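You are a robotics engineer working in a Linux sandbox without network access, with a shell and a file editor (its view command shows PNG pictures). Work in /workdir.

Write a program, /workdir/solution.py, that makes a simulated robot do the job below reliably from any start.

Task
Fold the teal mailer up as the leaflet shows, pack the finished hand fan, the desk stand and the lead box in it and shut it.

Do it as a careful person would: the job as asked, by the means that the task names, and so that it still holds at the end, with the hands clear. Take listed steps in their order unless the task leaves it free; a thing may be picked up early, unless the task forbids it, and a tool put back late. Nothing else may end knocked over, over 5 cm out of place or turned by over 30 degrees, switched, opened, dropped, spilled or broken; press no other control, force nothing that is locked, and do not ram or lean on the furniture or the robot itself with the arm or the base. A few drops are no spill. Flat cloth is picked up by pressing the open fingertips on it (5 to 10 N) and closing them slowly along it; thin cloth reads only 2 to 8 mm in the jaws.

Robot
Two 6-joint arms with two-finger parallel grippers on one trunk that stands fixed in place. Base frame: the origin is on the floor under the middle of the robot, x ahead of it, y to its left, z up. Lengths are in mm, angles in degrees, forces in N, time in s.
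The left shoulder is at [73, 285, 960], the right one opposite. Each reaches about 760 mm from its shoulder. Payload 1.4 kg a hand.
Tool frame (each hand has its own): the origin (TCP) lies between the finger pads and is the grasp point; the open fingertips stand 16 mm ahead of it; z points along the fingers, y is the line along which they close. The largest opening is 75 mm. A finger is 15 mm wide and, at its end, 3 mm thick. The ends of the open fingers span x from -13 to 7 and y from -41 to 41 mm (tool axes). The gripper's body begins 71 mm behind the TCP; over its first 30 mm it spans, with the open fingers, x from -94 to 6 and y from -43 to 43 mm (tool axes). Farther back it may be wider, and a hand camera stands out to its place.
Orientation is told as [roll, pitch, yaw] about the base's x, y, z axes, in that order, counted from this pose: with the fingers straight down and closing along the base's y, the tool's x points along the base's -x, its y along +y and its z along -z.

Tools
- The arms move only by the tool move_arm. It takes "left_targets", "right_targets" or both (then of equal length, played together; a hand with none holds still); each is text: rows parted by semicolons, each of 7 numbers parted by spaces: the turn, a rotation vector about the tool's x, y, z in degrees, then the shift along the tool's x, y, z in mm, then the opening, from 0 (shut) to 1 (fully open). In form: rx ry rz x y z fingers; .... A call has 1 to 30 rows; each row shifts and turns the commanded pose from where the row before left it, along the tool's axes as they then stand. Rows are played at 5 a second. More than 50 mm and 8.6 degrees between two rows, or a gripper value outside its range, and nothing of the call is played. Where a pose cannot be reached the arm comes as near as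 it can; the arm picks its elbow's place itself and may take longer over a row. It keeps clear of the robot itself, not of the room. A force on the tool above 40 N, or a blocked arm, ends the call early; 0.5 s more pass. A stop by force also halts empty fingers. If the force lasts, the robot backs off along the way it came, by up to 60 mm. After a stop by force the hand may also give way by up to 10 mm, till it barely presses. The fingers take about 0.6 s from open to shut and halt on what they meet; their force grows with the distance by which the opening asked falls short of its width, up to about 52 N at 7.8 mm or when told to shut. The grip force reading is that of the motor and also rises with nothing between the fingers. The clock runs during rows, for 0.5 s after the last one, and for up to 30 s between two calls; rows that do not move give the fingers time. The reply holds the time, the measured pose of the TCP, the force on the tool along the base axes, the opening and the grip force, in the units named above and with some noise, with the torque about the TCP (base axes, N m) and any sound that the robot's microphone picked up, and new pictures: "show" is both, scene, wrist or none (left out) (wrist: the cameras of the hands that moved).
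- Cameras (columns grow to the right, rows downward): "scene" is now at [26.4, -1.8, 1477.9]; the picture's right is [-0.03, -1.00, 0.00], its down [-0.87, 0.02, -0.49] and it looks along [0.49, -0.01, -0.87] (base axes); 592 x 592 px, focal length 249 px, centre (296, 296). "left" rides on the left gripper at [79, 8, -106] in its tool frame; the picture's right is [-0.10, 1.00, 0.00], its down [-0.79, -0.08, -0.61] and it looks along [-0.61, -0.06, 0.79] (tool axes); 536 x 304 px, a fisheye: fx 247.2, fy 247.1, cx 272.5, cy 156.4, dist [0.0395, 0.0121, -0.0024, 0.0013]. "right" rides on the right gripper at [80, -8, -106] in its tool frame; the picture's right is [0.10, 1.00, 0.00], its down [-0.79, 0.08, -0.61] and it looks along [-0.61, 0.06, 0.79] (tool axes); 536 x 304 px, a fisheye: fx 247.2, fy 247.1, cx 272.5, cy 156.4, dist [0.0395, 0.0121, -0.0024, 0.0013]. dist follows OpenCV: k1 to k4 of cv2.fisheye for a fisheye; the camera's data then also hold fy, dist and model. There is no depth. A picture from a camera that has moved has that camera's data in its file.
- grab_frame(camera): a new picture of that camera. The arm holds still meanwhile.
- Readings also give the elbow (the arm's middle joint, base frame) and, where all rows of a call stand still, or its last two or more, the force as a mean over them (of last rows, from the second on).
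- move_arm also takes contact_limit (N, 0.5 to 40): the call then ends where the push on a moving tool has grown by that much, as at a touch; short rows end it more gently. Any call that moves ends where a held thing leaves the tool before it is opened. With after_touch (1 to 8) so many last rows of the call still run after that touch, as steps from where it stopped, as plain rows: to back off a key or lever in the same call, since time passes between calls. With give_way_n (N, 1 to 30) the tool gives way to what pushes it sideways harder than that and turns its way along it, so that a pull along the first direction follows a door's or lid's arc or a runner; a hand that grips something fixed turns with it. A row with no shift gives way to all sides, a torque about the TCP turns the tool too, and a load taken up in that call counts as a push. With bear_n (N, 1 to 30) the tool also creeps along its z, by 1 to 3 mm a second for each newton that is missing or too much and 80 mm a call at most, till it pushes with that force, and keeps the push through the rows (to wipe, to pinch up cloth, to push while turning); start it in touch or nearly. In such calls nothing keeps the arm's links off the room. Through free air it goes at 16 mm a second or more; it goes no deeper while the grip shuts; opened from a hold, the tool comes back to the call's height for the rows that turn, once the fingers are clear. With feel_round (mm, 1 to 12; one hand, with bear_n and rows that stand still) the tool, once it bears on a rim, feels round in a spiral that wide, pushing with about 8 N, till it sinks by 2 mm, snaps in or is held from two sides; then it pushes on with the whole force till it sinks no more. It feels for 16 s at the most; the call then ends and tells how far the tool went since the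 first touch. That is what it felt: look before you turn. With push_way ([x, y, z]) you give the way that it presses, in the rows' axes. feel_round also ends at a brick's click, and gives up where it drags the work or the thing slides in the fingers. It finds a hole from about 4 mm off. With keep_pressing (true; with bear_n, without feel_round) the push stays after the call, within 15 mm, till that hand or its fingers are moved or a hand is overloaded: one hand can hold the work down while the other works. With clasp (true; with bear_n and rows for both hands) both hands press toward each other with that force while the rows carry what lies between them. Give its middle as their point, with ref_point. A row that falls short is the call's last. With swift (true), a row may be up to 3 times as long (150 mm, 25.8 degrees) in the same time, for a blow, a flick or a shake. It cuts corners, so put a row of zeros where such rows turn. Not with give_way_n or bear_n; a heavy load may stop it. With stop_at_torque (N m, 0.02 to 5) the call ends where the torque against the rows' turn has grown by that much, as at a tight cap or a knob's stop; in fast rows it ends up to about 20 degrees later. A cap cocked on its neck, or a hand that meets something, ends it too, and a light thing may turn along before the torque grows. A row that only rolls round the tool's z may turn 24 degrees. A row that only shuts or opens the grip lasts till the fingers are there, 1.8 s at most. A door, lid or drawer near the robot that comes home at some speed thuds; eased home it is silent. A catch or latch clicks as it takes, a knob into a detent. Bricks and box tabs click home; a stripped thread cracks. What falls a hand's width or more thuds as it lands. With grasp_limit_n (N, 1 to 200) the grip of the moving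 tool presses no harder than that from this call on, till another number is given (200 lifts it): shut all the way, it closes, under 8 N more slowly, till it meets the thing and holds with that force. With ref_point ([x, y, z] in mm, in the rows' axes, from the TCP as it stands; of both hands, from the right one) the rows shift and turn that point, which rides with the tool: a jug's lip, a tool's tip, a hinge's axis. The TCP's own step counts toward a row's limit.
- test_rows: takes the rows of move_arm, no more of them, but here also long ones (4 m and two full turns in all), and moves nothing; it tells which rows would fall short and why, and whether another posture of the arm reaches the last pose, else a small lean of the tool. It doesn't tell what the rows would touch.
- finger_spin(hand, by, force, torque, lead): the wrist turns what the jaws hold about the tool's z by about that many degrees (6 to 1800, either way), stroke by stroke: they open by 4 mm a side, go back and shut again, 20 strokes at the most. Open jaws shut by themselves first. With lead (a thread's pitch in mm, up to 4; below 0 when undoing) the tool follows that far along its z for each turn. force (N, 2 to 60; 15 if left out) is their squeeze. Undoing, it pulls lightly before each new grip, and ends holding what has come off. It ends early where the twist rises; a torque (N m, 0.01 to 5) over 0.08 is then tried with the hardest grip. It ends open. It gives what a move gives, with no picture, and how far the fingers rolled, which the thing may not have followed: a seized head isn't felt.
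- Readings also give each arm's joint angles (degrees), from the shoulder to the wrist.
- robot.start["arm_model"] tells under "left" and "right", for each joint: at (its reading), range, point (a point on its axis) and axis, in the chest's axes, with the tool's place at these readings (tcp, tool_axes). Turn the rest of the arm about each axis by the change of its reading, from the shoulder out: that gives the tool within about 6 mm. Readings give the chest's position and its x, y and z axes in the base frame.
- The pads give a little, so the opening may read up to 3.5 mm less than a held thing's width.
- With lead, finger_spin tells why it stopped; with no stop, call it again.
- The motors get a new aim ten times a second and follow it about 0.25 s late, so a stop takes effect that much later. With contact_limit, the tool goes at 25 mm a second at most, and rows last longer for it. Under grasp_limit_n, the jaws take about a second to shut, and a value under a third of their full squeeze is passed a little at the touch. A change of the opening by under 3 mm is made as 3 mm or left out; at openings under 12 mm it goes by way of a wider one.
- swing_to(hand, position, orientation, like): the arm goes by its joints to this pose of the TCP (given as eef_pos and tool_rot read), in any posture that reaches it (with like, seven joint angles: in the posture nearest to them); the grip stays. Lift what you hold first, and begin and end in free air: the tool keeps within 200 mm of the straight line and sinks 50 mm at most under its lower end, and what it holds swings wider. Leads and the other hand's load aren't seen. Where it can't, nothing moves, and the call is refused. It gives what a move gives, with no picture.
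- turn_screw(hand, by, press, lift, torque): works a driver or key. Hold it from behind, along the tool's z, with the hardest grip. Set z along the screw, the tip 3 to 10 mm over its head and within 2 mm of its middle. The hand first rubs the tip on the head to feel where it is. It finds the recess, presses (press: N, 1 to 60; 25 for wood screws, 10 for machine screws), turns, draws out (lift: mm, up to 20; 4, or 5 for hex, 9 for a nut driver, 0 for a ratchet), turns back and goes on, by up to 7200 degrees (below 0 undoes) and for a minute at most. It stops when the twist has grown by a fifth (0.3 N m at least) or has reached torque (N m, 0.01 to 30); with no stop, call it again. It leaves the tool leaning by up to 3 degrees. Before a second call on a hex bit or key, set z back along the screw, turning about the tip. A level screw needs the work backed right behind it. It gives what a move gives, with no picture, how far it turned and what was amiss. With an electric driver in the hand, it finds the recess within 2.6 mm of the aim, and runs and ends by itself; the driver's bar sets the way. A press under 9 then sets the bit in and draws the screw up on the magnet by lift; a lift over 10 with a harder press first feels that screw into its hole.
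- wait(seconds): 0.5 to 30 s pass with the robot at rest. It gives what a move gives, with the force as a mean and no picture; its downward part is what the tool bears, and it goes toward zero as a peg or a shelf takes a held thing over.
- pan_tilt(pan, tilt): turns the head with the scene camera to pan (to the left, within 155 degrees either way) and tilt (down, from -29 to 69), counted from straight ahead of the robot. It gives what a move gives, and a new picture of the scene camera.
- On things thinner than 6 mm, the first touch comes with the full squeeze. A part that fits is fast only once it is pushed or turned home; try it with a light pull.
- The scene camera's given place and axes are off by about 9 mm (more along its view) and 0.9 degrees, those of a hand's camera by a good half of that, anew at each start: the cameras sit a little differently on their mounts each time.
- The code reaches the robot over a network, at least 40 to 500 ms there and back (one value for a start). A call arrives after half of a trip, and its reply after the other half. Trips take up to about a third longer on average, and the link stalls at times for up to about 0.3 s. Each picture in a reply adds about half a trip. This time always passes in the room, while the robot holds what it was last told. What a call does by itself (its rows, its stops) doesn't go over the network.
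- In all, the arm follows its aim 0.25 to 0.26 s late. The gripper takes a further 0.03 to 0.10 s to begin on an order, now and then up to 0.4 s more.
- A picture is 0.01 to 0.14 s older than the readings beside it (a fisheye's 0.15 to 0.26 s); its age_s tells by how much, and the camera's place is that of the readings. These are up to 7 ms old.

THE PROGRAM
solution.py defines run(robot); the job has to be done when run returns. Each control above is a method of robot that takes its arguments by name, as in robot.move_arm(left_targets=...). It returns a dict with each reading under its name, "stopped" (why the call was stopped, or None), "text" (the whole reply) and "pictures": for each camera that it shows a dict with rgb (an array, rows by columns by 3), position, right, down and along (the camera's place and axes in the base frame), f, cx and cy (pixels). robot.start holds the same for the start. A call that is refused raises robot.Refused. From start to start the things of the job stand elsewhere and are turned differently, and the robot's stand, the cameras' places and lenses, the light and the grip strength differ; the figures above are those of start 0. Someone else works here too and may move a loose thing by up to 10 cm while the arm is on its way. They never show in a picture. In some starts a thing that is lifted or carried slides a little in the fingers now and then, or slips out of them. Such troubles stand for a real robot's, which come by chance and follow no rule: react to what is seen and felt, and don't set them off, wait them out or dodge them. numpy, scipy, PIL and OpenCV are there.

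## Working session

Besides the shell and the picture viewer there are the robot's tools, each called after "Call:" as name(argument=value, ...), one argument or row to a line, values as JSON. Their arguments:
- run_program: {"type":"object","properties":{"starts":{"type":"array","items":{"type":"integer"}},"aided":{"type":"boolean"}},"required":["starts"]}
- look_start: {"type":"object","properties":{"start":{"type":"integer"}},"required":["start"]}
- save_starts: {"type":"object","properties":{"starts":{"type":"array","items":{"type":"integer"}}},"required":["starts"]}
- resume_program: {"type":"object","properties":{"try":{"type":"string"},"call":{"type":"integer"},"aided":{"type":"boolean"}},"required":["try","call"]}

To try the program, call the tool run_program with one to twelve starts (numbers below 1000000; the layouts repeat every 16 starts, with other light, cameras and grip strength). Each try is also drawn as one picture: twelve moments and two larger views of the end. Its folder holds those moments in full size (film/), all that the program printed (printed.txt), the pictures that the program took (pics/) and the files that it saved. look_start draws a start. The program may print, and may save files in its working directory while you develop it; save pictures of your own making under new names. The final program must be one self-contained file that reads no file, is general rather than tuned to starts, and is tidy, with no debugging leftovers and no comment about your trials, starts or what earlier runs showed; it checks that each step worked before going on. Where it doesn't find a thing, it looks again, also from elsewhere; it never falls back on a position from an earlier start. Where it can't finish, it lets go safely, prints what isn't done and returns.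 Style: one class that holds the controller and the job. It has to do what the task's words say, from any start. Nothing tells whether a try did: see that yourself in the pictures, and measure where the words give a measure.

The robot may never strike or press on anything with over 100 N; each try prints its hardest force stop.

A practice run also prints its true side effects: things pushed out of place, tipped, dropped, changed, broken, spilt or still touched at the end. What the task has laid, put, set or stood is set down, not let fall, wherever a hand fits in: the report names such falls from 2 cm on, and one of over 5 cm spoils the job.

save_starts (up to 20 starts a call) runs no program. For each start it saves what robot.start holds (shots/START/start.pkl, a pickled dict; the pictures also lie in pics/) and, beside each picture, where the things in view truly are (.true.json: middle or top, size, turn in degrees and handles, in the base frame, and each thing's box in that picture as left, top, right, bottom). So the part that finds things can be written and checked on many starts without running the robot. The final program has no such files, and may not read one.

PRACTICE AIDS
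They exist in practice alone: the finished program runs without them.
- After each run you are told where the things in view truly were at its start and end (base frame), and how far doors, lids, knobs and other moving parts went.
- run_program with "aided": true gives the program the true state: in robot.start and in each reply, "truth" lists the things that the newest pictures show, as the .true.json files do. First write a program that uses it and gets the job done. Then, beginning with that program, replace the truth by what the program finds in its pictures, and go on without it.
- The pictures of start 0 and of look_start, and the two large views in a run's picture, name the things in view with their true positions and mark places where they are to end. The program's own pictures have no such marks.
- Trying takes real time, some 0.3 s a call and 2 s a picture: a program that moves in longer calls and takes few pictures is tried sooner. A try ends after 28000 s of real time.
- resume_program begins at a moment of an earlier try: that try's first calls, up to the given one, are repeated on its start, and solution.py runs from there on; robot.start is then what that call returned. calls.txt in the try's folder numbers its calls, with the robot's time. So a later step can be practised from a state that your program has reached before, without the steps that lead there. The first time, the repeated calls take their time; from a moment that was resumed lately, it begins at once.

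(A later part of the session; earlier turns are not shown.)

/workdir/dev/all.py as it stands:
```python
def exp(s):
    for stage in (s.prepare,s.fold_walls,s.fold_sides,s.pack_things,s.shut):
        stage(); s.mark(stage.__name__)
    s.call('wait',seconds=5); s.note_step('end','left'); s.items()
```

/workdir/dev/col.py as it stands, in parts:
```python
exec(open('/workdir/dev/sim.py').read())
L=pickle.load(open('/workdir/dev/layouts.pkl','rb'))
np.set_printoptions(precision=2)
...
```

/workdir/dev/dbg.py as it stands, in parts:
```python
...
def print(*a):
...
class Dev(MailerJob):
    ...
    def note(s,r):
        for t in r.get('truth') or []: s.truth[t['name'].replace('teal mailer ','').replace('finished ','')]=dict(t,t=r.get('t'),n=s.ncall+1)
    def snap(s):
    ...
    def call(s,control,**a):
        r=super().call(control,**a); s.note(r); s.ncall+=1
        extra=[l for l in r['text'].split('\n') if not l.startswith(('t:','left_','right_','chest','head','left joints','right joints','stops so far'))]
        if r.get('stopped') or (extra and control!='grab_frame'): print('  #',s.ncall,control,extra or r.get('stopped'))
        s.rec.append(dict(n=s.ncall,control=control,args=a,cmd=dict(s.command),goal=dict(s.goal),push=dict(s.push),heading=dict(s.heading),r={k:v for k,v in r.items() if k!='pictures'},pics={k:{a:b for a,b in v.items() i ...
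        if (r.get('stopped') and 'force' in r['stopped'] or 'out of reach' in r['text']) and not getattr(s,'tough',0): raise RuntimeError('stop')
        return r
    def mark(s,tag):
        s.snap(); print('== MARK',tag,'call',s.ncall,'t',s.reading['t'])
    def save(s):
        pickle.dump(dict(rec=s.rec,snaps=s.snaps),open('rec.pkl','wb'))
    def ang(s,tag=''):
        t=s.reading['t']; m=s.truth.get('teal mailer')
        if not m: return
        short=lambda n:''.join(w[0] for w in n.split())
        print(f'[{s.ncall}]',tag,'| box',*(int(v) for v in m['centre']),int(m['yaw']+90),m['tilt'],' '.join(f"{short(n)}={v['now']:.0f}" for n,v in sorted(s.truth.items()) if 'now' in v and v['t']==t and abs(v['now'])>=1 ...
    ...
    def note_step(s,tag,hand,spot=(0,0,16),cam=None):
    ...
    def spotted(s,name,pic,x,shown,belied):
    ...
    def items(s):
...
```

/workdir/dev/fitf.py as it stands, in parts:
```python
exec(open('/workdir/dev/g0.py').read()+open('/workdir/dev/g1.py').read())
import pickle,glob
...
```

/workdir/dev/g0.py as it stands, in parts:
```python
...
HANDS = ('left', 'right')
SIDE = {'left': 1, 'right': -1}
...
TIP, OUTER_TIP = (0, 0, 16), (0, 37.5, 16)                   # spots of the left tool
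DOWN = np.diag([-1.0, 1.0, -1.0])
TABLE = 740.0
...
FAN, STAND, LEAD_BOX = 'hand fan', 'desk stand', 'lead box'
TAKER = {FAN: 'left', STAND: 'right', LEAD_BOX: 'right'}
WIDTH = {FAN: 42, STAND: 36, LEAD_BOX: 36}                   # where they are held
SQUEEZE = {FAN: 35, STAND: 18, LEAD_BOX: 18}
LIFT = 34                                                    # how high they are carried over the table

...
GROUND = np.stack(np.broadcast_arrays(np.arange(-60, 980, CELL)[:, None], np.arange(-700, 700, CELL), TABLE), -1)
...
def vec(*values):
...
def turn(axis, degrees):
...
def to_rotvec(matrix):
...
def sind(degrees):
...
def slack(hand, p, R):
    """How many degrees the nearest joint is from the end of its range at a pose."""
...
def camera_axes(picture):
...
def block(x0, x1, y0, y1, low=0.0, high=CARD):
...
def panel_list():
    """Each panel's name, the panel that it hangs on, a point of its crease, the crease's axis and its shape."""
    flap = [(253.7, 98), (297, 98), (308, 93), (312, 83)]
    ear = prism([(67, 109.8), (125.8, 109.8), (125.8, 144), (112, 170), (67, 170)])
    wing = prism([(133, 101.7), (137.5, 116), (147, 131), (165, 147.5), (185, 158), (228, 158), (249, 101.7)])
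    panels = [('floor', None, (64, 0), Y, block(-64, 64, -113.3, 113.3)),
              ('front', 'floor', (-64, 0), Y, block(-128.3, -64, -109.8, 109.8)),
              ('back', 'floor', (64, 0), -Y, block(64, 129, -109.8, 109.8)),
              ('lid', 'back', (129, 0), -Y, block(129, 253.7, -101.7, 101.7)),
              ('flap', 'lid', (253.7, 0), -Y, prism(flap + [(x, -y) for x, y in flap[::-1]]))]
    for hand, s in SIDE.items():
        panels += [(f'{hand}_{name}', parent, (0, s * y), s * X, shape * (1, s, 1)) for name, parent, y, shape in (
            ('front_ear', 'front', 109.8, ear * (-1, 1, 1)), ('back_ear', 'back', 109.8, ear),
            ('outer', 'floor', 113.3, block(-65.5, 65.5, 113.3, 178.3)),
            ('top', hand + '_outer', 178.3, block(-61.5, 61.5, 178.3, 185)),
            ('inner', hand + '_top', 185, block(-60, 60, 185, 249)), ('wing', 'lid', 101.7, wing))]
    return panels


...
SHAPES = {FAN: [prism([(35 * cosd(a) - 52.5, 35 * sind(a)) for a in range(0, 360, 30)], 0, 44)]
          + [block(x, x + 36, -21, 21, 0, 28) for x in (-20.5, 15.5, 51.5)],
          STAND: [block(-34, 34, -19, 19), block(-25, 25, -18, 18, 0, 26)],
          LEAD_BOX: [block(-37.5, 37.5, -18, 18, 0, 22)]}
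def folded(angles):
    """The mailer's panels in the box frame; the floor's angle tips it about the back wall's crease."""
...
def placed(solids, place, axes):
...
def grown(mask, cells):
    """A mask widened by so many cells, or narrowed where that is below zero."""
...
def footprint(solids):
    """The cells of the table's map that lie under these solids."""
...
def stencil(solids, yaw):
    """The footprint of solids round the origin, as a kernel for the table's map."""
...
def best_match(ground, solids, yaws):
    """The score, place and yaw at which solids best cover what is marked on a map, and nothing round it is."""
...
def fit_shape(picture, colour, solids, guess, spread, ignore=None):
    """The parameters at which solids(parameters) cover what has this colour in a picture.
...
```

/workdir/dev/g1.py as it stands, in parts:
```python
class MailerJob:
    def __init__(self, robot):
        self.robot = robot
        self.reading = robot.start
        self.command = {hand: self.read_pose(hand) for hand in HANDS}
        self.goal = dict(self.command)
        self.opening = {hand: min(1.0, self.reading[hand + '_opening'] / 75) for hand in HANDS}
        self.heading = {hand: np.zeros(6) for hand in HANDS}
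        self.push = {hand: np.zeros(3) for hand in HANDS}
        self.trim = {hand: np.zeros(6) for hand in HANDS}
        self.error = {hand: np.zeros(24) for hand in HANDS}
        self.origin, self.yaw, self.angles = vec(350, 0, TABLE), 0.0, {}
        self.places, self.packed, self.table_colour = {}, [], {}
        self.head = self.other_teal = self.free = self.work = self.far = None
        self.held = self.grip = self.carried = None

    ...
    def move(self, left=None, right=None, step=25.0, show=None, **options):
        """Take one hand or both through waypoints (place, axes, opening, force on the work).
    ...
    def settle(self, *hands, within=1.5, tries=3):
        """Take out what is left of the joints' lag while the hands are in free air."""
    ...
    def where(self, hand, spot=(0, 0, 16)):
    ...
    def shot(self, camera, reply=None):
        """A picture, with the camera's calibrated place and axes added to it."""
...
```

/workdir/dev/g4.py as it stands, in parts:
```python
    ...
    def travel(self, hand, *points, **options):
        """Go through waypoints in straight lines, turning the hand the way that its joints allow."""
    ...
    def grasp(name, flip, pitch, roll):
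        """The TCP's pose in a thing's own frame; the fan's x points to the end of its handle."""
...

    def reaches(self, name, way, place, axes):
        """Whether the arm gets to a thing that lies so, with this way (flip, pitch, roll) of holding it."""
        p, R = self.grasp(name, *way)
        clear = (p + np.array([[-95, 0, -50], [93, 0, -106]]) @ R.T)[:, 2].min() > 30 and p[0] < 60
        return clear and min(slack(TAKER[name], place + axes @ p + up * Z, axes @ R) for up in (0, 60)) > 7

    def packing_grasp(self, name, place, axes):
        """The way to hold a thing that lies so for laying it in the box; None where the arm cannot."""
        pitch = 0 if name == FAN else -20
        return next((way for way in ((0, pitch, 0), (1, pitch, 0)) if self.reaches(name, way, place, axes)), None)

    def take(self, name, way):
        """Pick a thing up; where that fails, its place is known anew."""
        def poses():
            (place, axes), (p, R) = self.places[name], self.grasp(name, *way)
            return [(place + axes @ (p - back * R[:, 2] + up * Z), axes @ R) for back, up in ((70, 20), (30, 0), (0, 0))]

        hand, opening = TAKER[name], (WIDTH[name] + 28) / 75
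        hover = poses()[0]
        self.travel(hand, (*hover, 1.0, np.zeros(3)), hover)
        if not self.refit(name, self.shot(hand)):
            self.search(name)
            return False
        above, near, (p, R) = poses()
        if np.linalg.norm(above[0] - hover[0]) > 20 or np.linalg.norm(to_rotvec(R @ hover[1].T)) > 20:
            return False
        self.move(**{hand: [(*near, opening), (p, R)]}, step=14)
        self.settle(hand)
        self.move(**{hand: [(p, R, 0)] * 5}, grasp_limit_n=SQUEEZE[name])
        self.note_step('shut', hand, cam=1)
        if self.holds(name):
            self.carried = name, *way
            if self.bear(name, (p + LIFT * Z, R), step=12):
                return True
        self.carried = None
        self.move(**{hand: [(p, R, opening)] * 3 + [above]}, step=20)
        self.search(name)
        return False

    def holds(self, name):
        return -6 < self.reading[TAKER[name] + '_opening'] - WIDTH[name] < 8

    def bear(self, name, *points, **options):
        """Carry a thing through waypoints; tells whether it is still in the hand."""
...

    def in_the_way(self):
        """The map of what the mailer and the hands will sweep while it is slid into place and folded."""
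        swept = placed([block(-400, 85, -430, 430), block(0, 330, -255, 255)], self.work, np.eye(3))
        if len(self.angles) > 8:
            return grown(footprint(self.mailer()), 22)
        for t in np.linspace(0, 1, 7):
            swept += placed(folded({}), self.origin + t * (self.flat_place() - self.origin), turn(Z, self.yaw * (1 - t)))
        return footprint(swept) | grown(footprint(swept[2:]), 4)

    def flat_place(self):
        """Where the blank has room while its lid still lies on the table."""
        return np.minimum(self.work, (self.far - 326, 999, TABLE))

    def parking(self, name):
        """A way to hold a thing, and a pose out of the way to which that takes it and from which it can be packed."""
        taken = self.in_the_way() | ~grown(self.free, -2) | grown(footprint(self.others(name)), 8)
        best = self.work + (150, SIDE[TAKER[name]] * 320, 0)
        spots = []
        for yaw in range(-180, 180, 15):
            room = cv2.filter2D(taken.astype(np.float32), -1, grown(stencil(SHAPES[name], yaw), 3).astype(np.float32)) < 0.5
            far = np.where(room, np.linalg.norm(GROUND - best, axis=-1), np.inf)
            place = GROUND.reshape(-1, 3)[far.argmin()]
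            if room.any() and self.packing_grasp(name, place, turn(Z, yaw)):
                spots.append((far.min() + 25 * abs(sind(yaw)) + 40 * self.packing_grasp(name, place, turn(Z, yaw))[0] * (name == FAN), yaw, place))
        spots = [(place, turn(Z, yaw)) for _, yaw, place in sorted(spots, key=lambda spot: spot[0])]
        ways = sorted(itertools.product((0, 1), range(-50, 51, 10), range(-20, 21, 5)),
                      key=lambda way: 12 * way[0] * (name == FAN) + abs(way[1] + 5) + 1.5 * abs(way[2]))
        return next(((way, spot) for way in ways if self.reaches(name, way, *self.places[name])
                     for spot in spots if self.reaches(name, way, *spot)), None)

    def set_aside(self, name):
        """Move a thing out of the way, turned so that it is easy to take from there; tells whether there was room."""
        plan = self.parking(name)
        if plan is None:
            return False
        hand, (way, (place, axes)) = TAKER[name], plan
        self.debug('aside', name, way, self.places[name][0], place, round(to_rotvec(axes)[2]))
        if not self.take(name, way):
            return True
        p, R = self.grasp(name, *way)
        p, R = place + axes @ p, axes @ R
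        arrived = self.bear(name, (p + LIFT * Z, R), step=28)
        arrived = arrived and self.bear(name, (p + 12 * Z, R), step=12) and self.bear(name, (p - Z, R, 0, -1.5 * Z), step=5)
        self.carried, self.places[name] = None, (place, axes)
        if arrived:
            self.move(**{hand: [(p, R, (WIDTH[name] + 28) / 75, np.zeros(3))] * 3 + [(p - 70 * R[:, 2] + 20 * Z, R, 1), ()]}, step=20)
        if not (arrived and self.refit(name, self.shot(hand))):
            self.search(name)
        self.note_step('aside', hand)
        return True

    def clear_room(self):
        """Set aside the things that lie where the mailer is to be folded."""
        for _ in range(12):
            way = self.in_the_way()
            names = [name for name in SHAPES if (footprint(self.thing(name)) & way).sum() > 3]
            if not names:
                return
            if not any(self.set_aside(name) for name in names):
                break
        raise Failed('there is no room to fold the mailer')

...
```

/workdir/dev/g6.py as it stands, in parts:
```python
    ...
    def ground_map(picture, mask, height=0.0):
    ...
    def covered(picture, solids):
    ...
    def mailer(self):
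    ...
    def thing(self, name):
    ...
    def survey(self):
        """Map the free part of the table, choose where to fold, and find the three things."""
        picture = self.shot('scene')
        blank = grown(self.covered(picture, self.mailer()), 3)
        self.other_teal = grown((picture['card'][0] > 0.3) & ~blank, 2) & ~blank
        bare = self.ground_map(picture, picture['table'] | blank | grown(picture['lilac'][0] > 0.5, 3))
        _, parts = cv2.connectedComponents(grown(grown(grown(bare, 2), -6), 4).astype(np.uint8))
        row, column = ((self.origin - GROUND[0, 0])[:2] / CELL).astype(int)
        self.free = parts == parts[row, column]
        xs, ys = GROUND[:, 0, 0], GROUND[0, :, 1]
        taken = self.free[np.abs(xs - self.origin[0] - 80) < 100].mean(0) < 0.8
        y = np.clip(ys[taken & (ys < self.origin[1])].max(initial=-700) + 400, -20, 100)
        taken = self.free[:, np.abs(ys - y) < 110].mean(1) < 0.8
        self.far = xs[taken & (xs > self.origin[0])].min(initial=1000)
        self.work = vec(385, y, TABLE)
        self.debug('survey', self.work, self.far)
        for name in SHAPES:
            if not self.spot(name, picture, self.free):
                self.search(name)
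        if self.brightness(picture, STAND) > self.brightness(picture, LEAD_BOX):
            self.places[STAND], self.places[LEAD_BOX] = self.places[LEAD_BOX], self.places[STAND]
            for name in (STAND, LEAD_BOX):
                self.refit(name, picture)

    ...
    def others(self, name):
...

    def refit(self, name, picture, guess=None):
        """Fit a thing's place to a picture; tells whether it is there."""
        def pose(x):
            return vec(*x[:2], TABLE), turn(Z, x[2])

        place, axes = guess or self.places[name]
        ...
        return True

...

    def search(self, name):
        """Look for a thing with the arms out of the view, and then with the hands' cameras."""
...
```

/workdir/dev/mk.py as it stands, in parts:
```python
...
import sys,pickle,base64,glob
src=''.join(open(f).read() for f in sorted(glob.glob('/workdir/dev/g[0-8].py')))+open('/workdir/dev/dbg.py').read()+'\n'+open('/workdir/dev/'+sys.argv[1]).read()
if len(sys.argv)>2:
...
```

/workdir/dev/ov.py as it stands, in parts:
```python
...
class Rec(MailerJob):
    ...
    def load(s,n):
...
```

```bash
cd /workdir; ls runs/074_start2/pics | grep png | sed -n 14,24p | tr '\n' ' '; python3 - <<'E'
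import pickle,numpy as np
d=pickle.load(open('runs/074_start2/rec.pkl','rb'))
for r in d['rec']:
    if 23<=r['n']<=33:
        t=[x for x in r['r'].get('truth') or [] if 'hand fan' in x['name']]
        print(r['n'],r['control'],r['r'].get('t'),r['r'].get('left_eef_pos'),r['r'].get('left_wrist_force'),r['r'].get('left_opening'),(r['r'].get('stopped') or '')[:40],[(x['centre'],x['yaw']) for x in t])
E
python3 dev/sheet.py 74 left 1:1 >/dev/null 2>&1; sed -i 's/^run=sorted.*cam=sys.argv\[2\]/run=sorted(glob.glob(f"\/workdir\/runs\/{sys.argv[1]}*"))[0]; cam=sys.argv[2]/' dev/sheet.py; grep -n "^run" dev/sheet.py
```

```text
029_left.png 035_scene.png 036_left.png 041_scene.png 043_left.png 051_scene.png 052_left.png 059_left.png 060_scene.png 063_right.png 070_scene.png 23 move_arm 46.9 [333.8, 348.5, 845.7] [0.3, -0.5, 1.9] 75.0  [([342.0, 334.0, 762.0], -59.0)]
24 grab_frame None None None None  [([342.0, 334.0, 762.0], -59.0)]
25 move_arm 49.8 [332.1, 340.6, 793.8] [-9.5, -3.9, 37.8] 69.1  [([412.0, 311.0, 762.0], -61.0)]
26 move_arm 51.0 [335.5, 341.8, 797.0] [-2.3, -2.5, 7.6] 69.7 stopped in row 1 (left hand): the force  [([415.0, 312.0, 762.0], -61.0)]
27 move_arm 53.0 [351.4, 352.9, 791.7] [-6.8, -2.3, 36.1] 19.5  [([414.0, 312.0, 762.0], -60.0)]
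28 grab_frame None None None None  [([416.0, 313.0, 762.0], -59.0)]
29 grab_frame None None None None  [([420.0, 315.0, 762.0], -56.0)]
30 move_arm 56.7 [334.5, 343.3, 842.1] [-0.2, -1.1, -0.5] 69.7  [([460.0, 340.0, 762.0], -39.0)]
31 move_arm 57.9 [340.6, 346.0, 903.7] [-0.1, -0.7, -0.5] 69.7  [([460.0, 340.0, 762.0], -39.0)]
32 move_arm 60.9 [235.2, 419.2, 951.0] [-1.0, 0.0, -1.8] 74.8  [([460.0, 340.0, 762.0], -39.0)]
33 grab_frame None None None None  [([460.0, 340.0, 762.0], -39.0)]
3:run=sorted(glob.glob(f"/workdir/runs/{sys.argv[1]}*"))[0]; cam=sys.argv[2]
```

```bash
cd /workdir; python3 - <<'E'
p='dev/g4.py'; s=open(p).read()
a=s.index("    def reaches("); b=s.index("    def packing_grasp(")
s=s[:a]+'''    def reaches(self, name, way, place, axes):
        """Whether the arm gets to a thing that lies so, with this way (flip, pitch, roll) of holding it."""
        p, R = self.grasp(name, *way)
        p, R = place + axes @ p, axes @ R
        corners = p + HAND_CORNERS @ R.T
        if (name, way) in self.awkward or corners[:, 2].min() < TABLE + 26 or corners[:, 0].min() < DECK:
            return False
        return min(slack(TAKER[name], p + up * Z, R) for up in (0, 60)) > 6

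'''+s[b:]
a=s.index("    def take("); b=s.index("    def holds(")
s=s[:a]+'''    def take(self, name, way):
        """Pick a thing up; where that fails, its place is known anew."""
        def above(back, up=0):
            (place, axes), (p, R) = self.places[name], self.grasp(name, *way)
            return place + axes @ (p - back * R[:, 2] + up * Z), axes @ R

        def stayed(limit):
            place, axes = self.places[name]
            return (self.refit(name, self.shot(hand)) and np.linalg.norm(self.places[name][0] - place) < limit
                    and np.linalg.norm(to_rotvec(self.places[name][1] @ axes.T)) < limit)

        hand, opening, hover = TAKER[name], (WIDTH[name] + 28) / 75, above(60, 20)
        reply = self.travel(hand, (*hover, 1.0, np.zeros(3)), hover)
        if not reply['stopped'] and stayed(25):
            p, R = above(0)
            reply = self.move(**{hand: [(*above(45, 5), opening), (p, R)]}, step=10, contact_limit=12)
            if not reply['stopped'] and stayed(11):
                self.settle(hand)
                self.move(**{hand: [(p, R, 0)] * 5}, grasp_limit_n=SQUEEZE[name])
                self.note_step('shut', hand)
                self.carried = name, *way
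                if self.holds(name) and self.bear(name, (p + LIFT * Z, R), step=12):
                    return True
                self.carried = None
                self.move(**{hand: [(p, R, opening)] * 3})
            self.move(**{hand: [hover]}, step=20)
        if 'out of reach' in reply['text']:
            self.awkward.add((name, way))
        self.search(name)
        return False

'''+s[b:]
a=s.index("    def in_the_way("); b=s.index("    def flat_place(")
s=s[:a]+'''    def in_the_way(self, name):
        """The map of where a thing would hinder the mailer or the hands that slide and fold it."""
        if 'left_inner' in self.angles:
            return grown(footprint(self.mailer()), 16)
        swept = placed(folded({}), self.work, np.eye(3))
        for t in np.linspace(0, 1, 7):
            swept += placed(folded({}), self.origin + t * (self.flat_place() - self.origin), turn(Z, self.yaw * (1 - t)))
        hands = [block(-400, 85, -430, 430), block(0, 300, 0, 245)] if name == FAN else [block(-400, 80, -360, 360), block(0, 300, 0, 200)]
        return footprint(placed(hands, self.work, np.eye(3))) | grown(footprint(swept), 4)

'''+s[b:]
a=s.index("    def parking("); b=s.index("        ways = sorted(")
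s=s[:a]+'''    def parking(self, name):
        """A way to hold a thing, and a pose out of the way to which that takes it and from which it can be packed."""
        taken = grown(self.in_the_way(name), 3) | ~grown(self.free, -4) | grown(footprint(self.others(name)), 8)
        best, spots = np.linalg.norm(GROUND - (450, 320 * SIDE[TAKER[name]], TABLE), axis=-1), []
        for yaw in range(-180, 180, 15):
            room = cv2.filter2D(taken.astype(np.float32), -1, stencil(SHAPES[name], yaw)) < 0.5
            far = np.where(room, best, np.inf)
            spot = GROUND.reshape(-1, 3)[far.argmin()], turn(Z, yaw)
            way = room.any() and self.packing_grasp(name, *spot)
            if way:
                spots.append((far.min() + 25 * abs(sind(yaw)) + 40 * way[0] * (name == FAN), yaw, spot))
        spots = [spot for _, _, spot in sorted(spots)]
'''+s[b:]
s=s.replace('''            way = self.in_the_way()
            names = [name for name in SHAPES if (footprint(self.thing(name)) & way).sum() > 3]
''','''            names = [name for name in SHAPES if (footprint(self.thing(name)) & self.in_the_way(name)).sum() > 3]
''')
s=s.replace("itertools.product((0, 1), range(-50, 51, 10), range(-20, 21, 5))","itertools.product((0, 1), range(-50, 51, 10), range(-25, 26, 5))")
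s=s.replace("[(p - 70 * R[:, 2] + 20 * Z, R, 1), ()]","[(p - 60 * R[:, 2] + 20 * Z, R, 1), ()]")
open(p,'w').write(s)
p='dev/g0.py'; s=open(p).read()
s=s.replace("DOWN = np","HAND_CORNERS = np.array([(-95, -45, -50), (-95, 45, -50), (93, 0, -106), (-73, 0, -150)])\nDECK = 200.0                                                 # how far ahead the robot's own body ends\nDOWN = np")
open(p,'w').write(s)
p='dev/g1.py'; s=open(p).read()
s=s.replace("self.places, self.packed, self.table_colour = {}, [], {}","self.places, self.packed, self.awkward, self.table_colour = {}, [], set(), {}")
open(p,'w').write(s)
p='dev/g6.py'; s=open(p).read()
a=s.index("    def refit("); b=s.index("    def search(")
s=s[:a]+'''    def refit(self, name, picture, *guesses):
        """Fit a thing's place to a picture; tells whether it is there."""
        def pose(x):
            return vec(*x[:2], TABLE), turn(Z, x[2])

        ignore = grown(self.covered(picture, self.others(name)), 2 if picture['name'] == 'scene' else 8)
        fits = [fit_shape(picture, 'lilac', lambda x: placed(SHAPES[name], *pose(x)), np.r_[place[:2], to_rotvec(axes)[2]],
                          vec(12, 12, 15), ignore) for place, axes in guesses or [self.places[name]]]
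        x, shown, belied = min(fits, key=lambda fit: fit[2] / (fit[1] + 0.1))
        self.spotted(name, picture, x, shown, belied)
        if shown < 0.3 or belied > 0.4 * shown:
            return False
        self.places[name] = pose(x)
        return True

    def spot(self, name, picture, region):
        """Look for a thing anywhere in a region of the table."""
        lilac = (picture['lilac'][0] > 0.5) & ~grown(self.covered(picture, self.others(name)), 3)
        score, place, yaw = best_match(self.ground_map(picture, lilac, 18) & region, SHAPES[name], range(-180, 180, 10))
        return score > 0.3 and self.refit(name, picture, (place, turn(Z, yaw)), (place, turn(Z, yaw + 180)))

'''+s[b:]
s=s.replace("if shown < 0.3 or belied > 0.4 * shown:","if shown < 0.3 or belied > 0.45 * shown:")
open(p,'w').write(s)
E
cat > dev/tk.py <<'E'
exec(open('/workdir/dev/sim.py').read())
import time
L=pickle.load(open('/workdir/dev/layouts.pkl','rb'))
EDGE={}
class P(MailerJob):
    def __init__(s): s.awkward=set(); s.angles={}
for n in range(16):
    T=[t for f in glob.glob(f'/workdir/shots/{n}/pics/*scene*.true.json') for t in json.load(open(f))['things']] if 0 else None
    j=json.load(open(glob.glob(f'/workdir/shots/{n}/pics/*scene*.true.json')[0])); j=next(v for v in j.values() if isinstance(v,list) and v and isinstance(v[0],dict))
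    sh=[t for t in j if 't-shirt' in t['name']]
    if not sh: print(n,'no shirt'); continue
    sh=min(sh,key=lambda t:t['centre'][0]); edge=sh['centre'][0]-220; right=sh['centre'][1]+127
    s=P(); s.origin=vec(*L[n]['o'],TABLE); s.yaw=L[n]['yaw']; s.far=edge+505; s.work=vec(385,np.clip(right+400,-20,100),TABLE)
    G=GROUND; s.free=(G[...,0]>edge)&(G[...,1]>right)&(G[...,1]<right+850)&((G[...,0]<s.far)|(np.abs(G[...,1]-right-425)>200))&(G[...,0]<edge+650)
    s.places={k.replace('finished ',''):(vec(*v[0][:2],TABLE),turn(Z,v[2])) for k,v in L[n]['items'].items()}
    out=f'{n} e{edge:.0f} y{s.work[1]:.0f}: '; t=time.time()
    for _ in range(6):
        names=[m for m in SHAPES if (footprint(s.thing(m))&s.in_the_way(m)).sum()>3]
        if not names: break
        for m in names:
            pl=s.parking(m)
            if pl: s.places[m]=pl[1]; out+=f'{m[:1]}{pl[0]}>{pl[1][0][:2].astype(int)}/{to_rotvec(pl[1][1])[2]:.0f} '; break
        else: out+=f'FAIL {names} '; break
    s.origin,s.yaw,s.angles=s.work,0,{f'{h}_{k}':90 for h in HANDS for k in('outer','top','inner','front_ear','back_ear')}|dict(front=90,back=90)
    for m in (STAND,LEAD_BOX,FAN):
        if not s.packing_grasp(m,*s.places[m]):
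            pl=s.parking(m); out+=f'| {m[:1]}'+(f'{pl[0]}>{pl[1][0][:2].astype(int)}' if pl else 'FAIL ')
        s.places[m]=(s.origin,np.eye(3))
    print(out,round(time.time()-t,1))
E
python3 dev/tk.py
```

```text
0 e290 y-20: d(0, -10, 0)>[ 536 -320]/15 FAIL ['hand fan'] | h(0, -10, -15)>[448 300] 1.2
1 no shirt
2 no shirt
3 no shirt
4 no shirt
5 e240 y3: h(0, -10, 0)>[532 352]/-105 | d(1, -20, 15)>[ 448 -320] 0.6
6 no shirt
7 no shirt
8 no shirt
9 no shirt
10 no shirt
11 no shirt
12 no shirt
13 no shirt
14 e140 y-20: d(1, -10, 0)>[ 512 -372]/-180 FAIL ['hand fan']  1.0
15 no shirt
```

```bash
cd /workdir; python3 - <<'E'
import json,glob,pickle
ref={}
def things(n):
    out={}
    for f in glob.glob(f'shots/{n}/pics/*.true.json'):
        j=json.load(open(f)); j=next(v for v in j.values() if isinstance(v,list) and (not v or isinstance(v[0],dict)))
        for t in j:
            if not any(w in t['name'] for w in('mailer','hand fan','desk stand','lead box')): out[t['name'],round(t['centre'][2])]=t['centre'][:2]
    return out
T={n:things(n) for n in range(16)}
off={0:(0,0)}; ref=dict(T[0])
for _ in range(5):
    for n in range(16):
        c=[k for k in T[n] if k in ref]
        if n not in off and c: off[n]=tuple(round(T[n][c[0]][i]-ref[c[0]][i]) for i in (0,1)); ref.update({k:(v[0]-off[n][0],v[1]-off[n][1]) for k,v in T[n].items() if k not in ref})
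print({n:off.get(n,list(T[n])) for n in range(16)})
pickle.dump(off,open('dev/offs.pkl','wb'))
E
```

```text
{0: (0, 0), 1: [], 2: [], 3: [], 4: [], 5: (-50, 100), 6: [], 7: [], 8: [], 9: [], 10: [], 11: [], 12: [], 13: [], 14: (-150, 50), 15: []}
```

```bash
cd /workdir; cat > /tmp/o.py <<'E'
exec(open('/workdir/dev/sim.py').read())
out={}
for n in range(16):
    st=pickle.load(open(f'/workdir/shots/{n}/start.pkl','rb')); pic=st['pictures']['scene']; pic['view']=(vec(*pic['position']),camera_axes(pic))
    r,g,b=np.moveaxis(pic['rgb'].astype(float),-1,0); m=MailerJob.ground_map(pic,(r>1.7*g)&(r>2.5*b)&(r>60))&(GROUND[...,1]<-200)
    m=grown(grown(m,-2),2); P=GROUND[m]
    if not len(P): print(n,None); continue
    y=np.percentile(P[:,1],99.5); Q=P[P[:,1]>y-30]; print(n,round(y),np.percentile(Q[:,0],[2,98]),end=' | ')
E
python3 /tmp/o.py
```

```text
0 -504 [358.1 584. ] | 1 -348 [308.  639.1] | 2 -444 [200.1 511.9] | 3 -356 [244. 540.] | 4 -424 [236. 264.] | 5 -388 [326.6 409.4] | 6 -444 [208.  506.6] | 7 -404 [304. 620.] | 8 -360 [264. 548.] | 9 -360 [268. 548.] | 10 -296 [285.4 520. ] | 11 -396 [248. 560.] | 12 -440 [292. 592.] | 13 -304 [240.  460.6] | 14 -460 [207.4 268.6] | 15 -456 [244. 444.] | 
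```

```bash
cd /workdir; python3 - <<'E'
p='dev/tk.py'; s=open(p).read()
a=s.index("    T=[t for f"); b=s.index("    s=P()")
s=s[:a]+"    edge=[290,240,140,190,190,240,140,240,190,190,240,190,240,190,140,190][n]; right=-[500,345,450,350,425,395,450,400,355,355,300,400,445,300,450,450][n]\n"+s[b:]
open(p,'w').write(s)
E
python3 dev/tk.py
```

```text
0 e290 y-20: d(0, -10, 0)>[ 536 -320]/15 FAIL ['hand fan'] | h(0, -10, -15)>[448 296] 1.3
1 e240 y55: h(1, -10, 0)>[536 404]/-75 d(0, -10, 0)>[ 512 -308]/0 l(0, -40, 0)>[ 620 -312]/0  1.1
2 e140 y-20: l(0, -10, 0)>[ 496 -320]/-90 FAIL ['hand fan'] | d(0, -10, 5)>[ 408 -320] 1.4
3 e190 y50: h(0, -10, 0)>[548 392]/120 d(1, -10, 0)>[ 512 -312]/-180 | l(1, -30, 0)>[ 448 -316] 1.0
4 e190 y-20: h(0, -10, 0)>[548 320]/60 d(0, -10, 0)>[ 512 -320]/0 l(0, 0, 20)>[ 516 -248]/0  1.1
5 e240 y5: h(0, -10, 0)>[548 348]/60 | d(1, -20, 15)>[ 448 -320] 0.7
6 e140 y-20: l(0, -10, 0)>[ 516 -320]/0 FAIL ['hand fan', 'desk stand'] | dFAIL  2.1
7 e240 y0: h(1, -10, 0)>[564 352]/135 l(0, -10, 0)>[ 516 -320]/0  0.7
8 e190 y45: h(1, -10, 0)>[548 388]/120 l(1, -20, 0)>[ 604 -320]/-180  0.7
9 e190 y45: h(0, -10, 0)>[548 388]/120 d(0, -10, 0)>[ 512 -316]/0  0.7
10 e240 y100: h(1, -10, 0)>[548 440]/120 d(0, -10, 0)>[ 512 -260]/0 | l(0, -30, 0)>[ 448 -264] 1.0
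11 e190 y0: d(0, 10, 0)>[ 500 -324]/-90 | h(0, -10, -25)>[448 320] 0.7
12 e240 y-20: FAIL ['desk stand'] | h(0, -40, -20)>[448 320] 0.7
13 e190 y100: h(0, -10, 0)>[552 444]/120 d(0, -10, 0)>[ 512 -260]/0  0.7
14 e140 y-20: d(1, -10, 0)>[ 512 -372]/-180 FAIL ['hand fan']  1.1
15 e190 y-20: FAIL ['hand fan', 'desk stand'] | d(0, 20, 0)>[ 448 -320] 1.1
```

```bash
cd /workdir; python3 - <<'E'
p='dev/g4.py'; s=open(p).read()
s=s.replace('''        corners = p + HAND_CORNERS @ R.T
        if (name, way) in self.awkward or corners[:, 2].min() < TABLE + 26 or corners[:, 0].min() < DECK:
            return False
''','''        x, _, z = (p + HAND_CORNERS @ R.T).T
        if (name, way) in self.awkward or z.min() < TABLE + 24 or (x < np.interp(z, *BODY)).any():
            return False
''')
s=s.replace('''            way = room.any() and self.packing_grasp(name, *spot)
            if way:
                spots.append((far.min() + 25 * abs(sind(yaw)) + 40 * way[0] * (name == FAN), yaw, spot))
        spots = [spot for _, _, spot in sorted(spots)]
''','''            way = self.packing_grasp(name, *spot)
            if room.any() and (way or not folded_up):
                spots.append((far.min() + 25 * abs(sind(yaw)) + (40 * way[0] * (name == FAN) if way else 1000), yaw, spot))
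        spots = [spot for _, _, spot in sorted(spots)]
''')
s=s.replace("        best, spots = np.linalg","        folded_up = 'left_inner' in self.angles\n        best, spots = np.linalg")
s=s.replace("block(-400, 80, -360, 360)","block(-400, 80, -372, 372)")
s=s.replace("range(-50, 51, 10), range(-25, 26, 5)","range(-50, 51, 5), range(-25, 26, 5)")
open(p,'w').write(s)
p='dev/g0.py'; s=open(p).read()
s=s.replace("DECK = 200.0                                                 # how far ahead the robot's own body ends","BODY = (875, 900), (195, 135)                                # how far ahead the robot's trunk ends, by height")
open(p,'w').write(s)
for p in ('dev/g6.py','dev/tk.py'):
    s=open(p).read(); s=s.replace("+ 400, -20, 100)","+ 400, -50, 100)").replace("+400,-20,100)","+400,-50,100)"); open(p,'w').write(s)
E
python3 dev/tk.py
```

```text
0 e290 y-50: h(0, -5, -15)>[572 288]/15 d(0, -5, 0)>[ 536 -320]/15 | h(0, -10, 0)>[448 296] 1.0
1 e240 y55: h(1, -5, 0)>[536 404]/-75 d(0, -5, 0)>[ 512 -308]/0 l(0, -35, 0)>[ 620 -312]/0  1.1
2 e140 y-50: h(0, -5, 0)>[560 308]/-45 l(0, -5, 0)>[ 496 -320]/-90 | d(0, -5, 5)>[ 408 -320]| h(0, -5, 0)>[448 320] 1.3
3 e190 y50: h(0, -5, 0)>[548 392]/120 d(1, -5, 0)>[ 512 -312]/-180 | l(1, -30, 0)>[ 448 -316] 1.0
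4 e190 y-25: h(0, -5, 0)>[532 324]/-105 d(0, -5, 0)>[ 512 -320]/0 l(0, 0, 20)>[ 516 -248]/0  1.0
5 e240 y5: h(0, -5, 0)>[548 348]/60 | d(1, -20, 15)>[ 448 -320] 0.7
6 e140 y-50: h(1, -5, 0)>[548 300]/-120 d(0, 15, 0)>[ 500 -320]/-90 l(0, -5, 0)>[ 516 -408]/0  1.0
7 e240 y0: h(1, -10, 0)>[564 352]/135 l(0, -5, 0)>[ 516 -320]/0  0.7
8 e190 y45: h(1, -10, 0)>[548 388]/120 l(1, -15, 0)>[ 604 -320]/-180  0.7
9 e190 y45: h(0, -5, 0)>[548 388]/120 d(0, -5, 0)>[ 512 -316]/0  0.7
10 e240 y100: h(1, -5, 0)>[548 440]/120 d(0, -5, 0)>[ 512 -260]/0 | l(0, -30, 0)>[ 448 -264] 1.0
11 e190 y0: d(0, 5, 0)>[ 500 -324]/-90 | h(0, -5, -25)>[448 320] 0.7
12 e240 y-45: d(1, -5, -10)>[ 624 -388]/60 | d(1, -5, -10)>[ 448 -320]| h(0, -45, -15)>[448 320] 1.1
13 e190 y100: h(0, -10, 0)>[552 444]/120 d(0, -5, 0)>[ 512 -260]/0  0.7
14 e140 y-50: h(0, -5, 0)>[548 300]/-60 d(1, -5, 0)>[ 512 -372]/-180  0.7
15 e190 y-50: h(0, -5, 0)>[548 300]/-60 d(0, 15, 0)>[ 604 -392]/-120 | d(0, 0, 5)>[ 448 -320] 0.6
```

```bash
cd /workdir; sed -i 's/^LIFT = 34 /LIFT = 42 /' dev/g0.py; python3 - <<'E'
p='dev/dbg.py'; s=open(p).read()
s=s.replace('''        s.snap(); print('== MARK',tag,'call',s.ncall,'t',s.reading['t'])
''','''        s.snap(); print('== MARK',tag,'call',s.ncall,'t',s.reading['t'])
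        want={'back wall':{'back wall':72},'fold_walls':{'back wall':70,'front wall':70},'left side':{'left inner wall':75,'left outer wall':80},
              'fold_sides':{'right inner wall':75,'right outer wall':80,'left outer wall':80},'flap':{'tuck flap':45},'wings':{'left lid wing':40,'right lid wing':40},
              'wings in':{'left lid wing':75,'right lid wing':75,'lid':18}}.get(tag,{})
        for k,v in want.items():
            if s.truth and s.truth[k]['now']<v and getattr(s,'strict',1): raise RuntimeError(f'{tag}: {k} {s.truth[k]["now"]}')
''')
s=s.replace("print('  #',s.ncall,control,extra or r.get('stopped'))","print('  #',s.ncall,re.sub(r'the commanded pose is now the measured one|.the readings are from after the stop.|approached as far as the arm can: |the force on the tool passed its limit','',' '.join(extra) or r.get('stopped'))[:150])")
open(p,'w').write(s)
E
cat > dev/lg.sh <<'E'
#!/bin/bash
# lg.sh RUNPREFIX [tail n] [grep pattern]
for d in /workdir/runs/$1*; do echo "#### $(basename $d)"; 
cat $d/log.txt | grep -E "${3:-.}" | tail -${2:-1000} | sed -E 's/ +/ /g; s/\[ /[/g; s/(-?[0-9]+)\.[0-9]? /\1 /g; s/(-?[0-9]+)\.[0-9]? ?\]/\1]/g; s/ r=[0-9.]+//; s/ 74[0-9] / /' | { if [ -n "$S" ]; then sed -E 's/ (fw|l[fb]e|liw|low|lwt|r[fb]e|riw|row|rwt|tab.)=[-0-9.,]*//g'; else cat; fi; } | cut -c1-${W:-190}; done
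E
python3 dev/mk.py all.py
```

```text
(no output)
```

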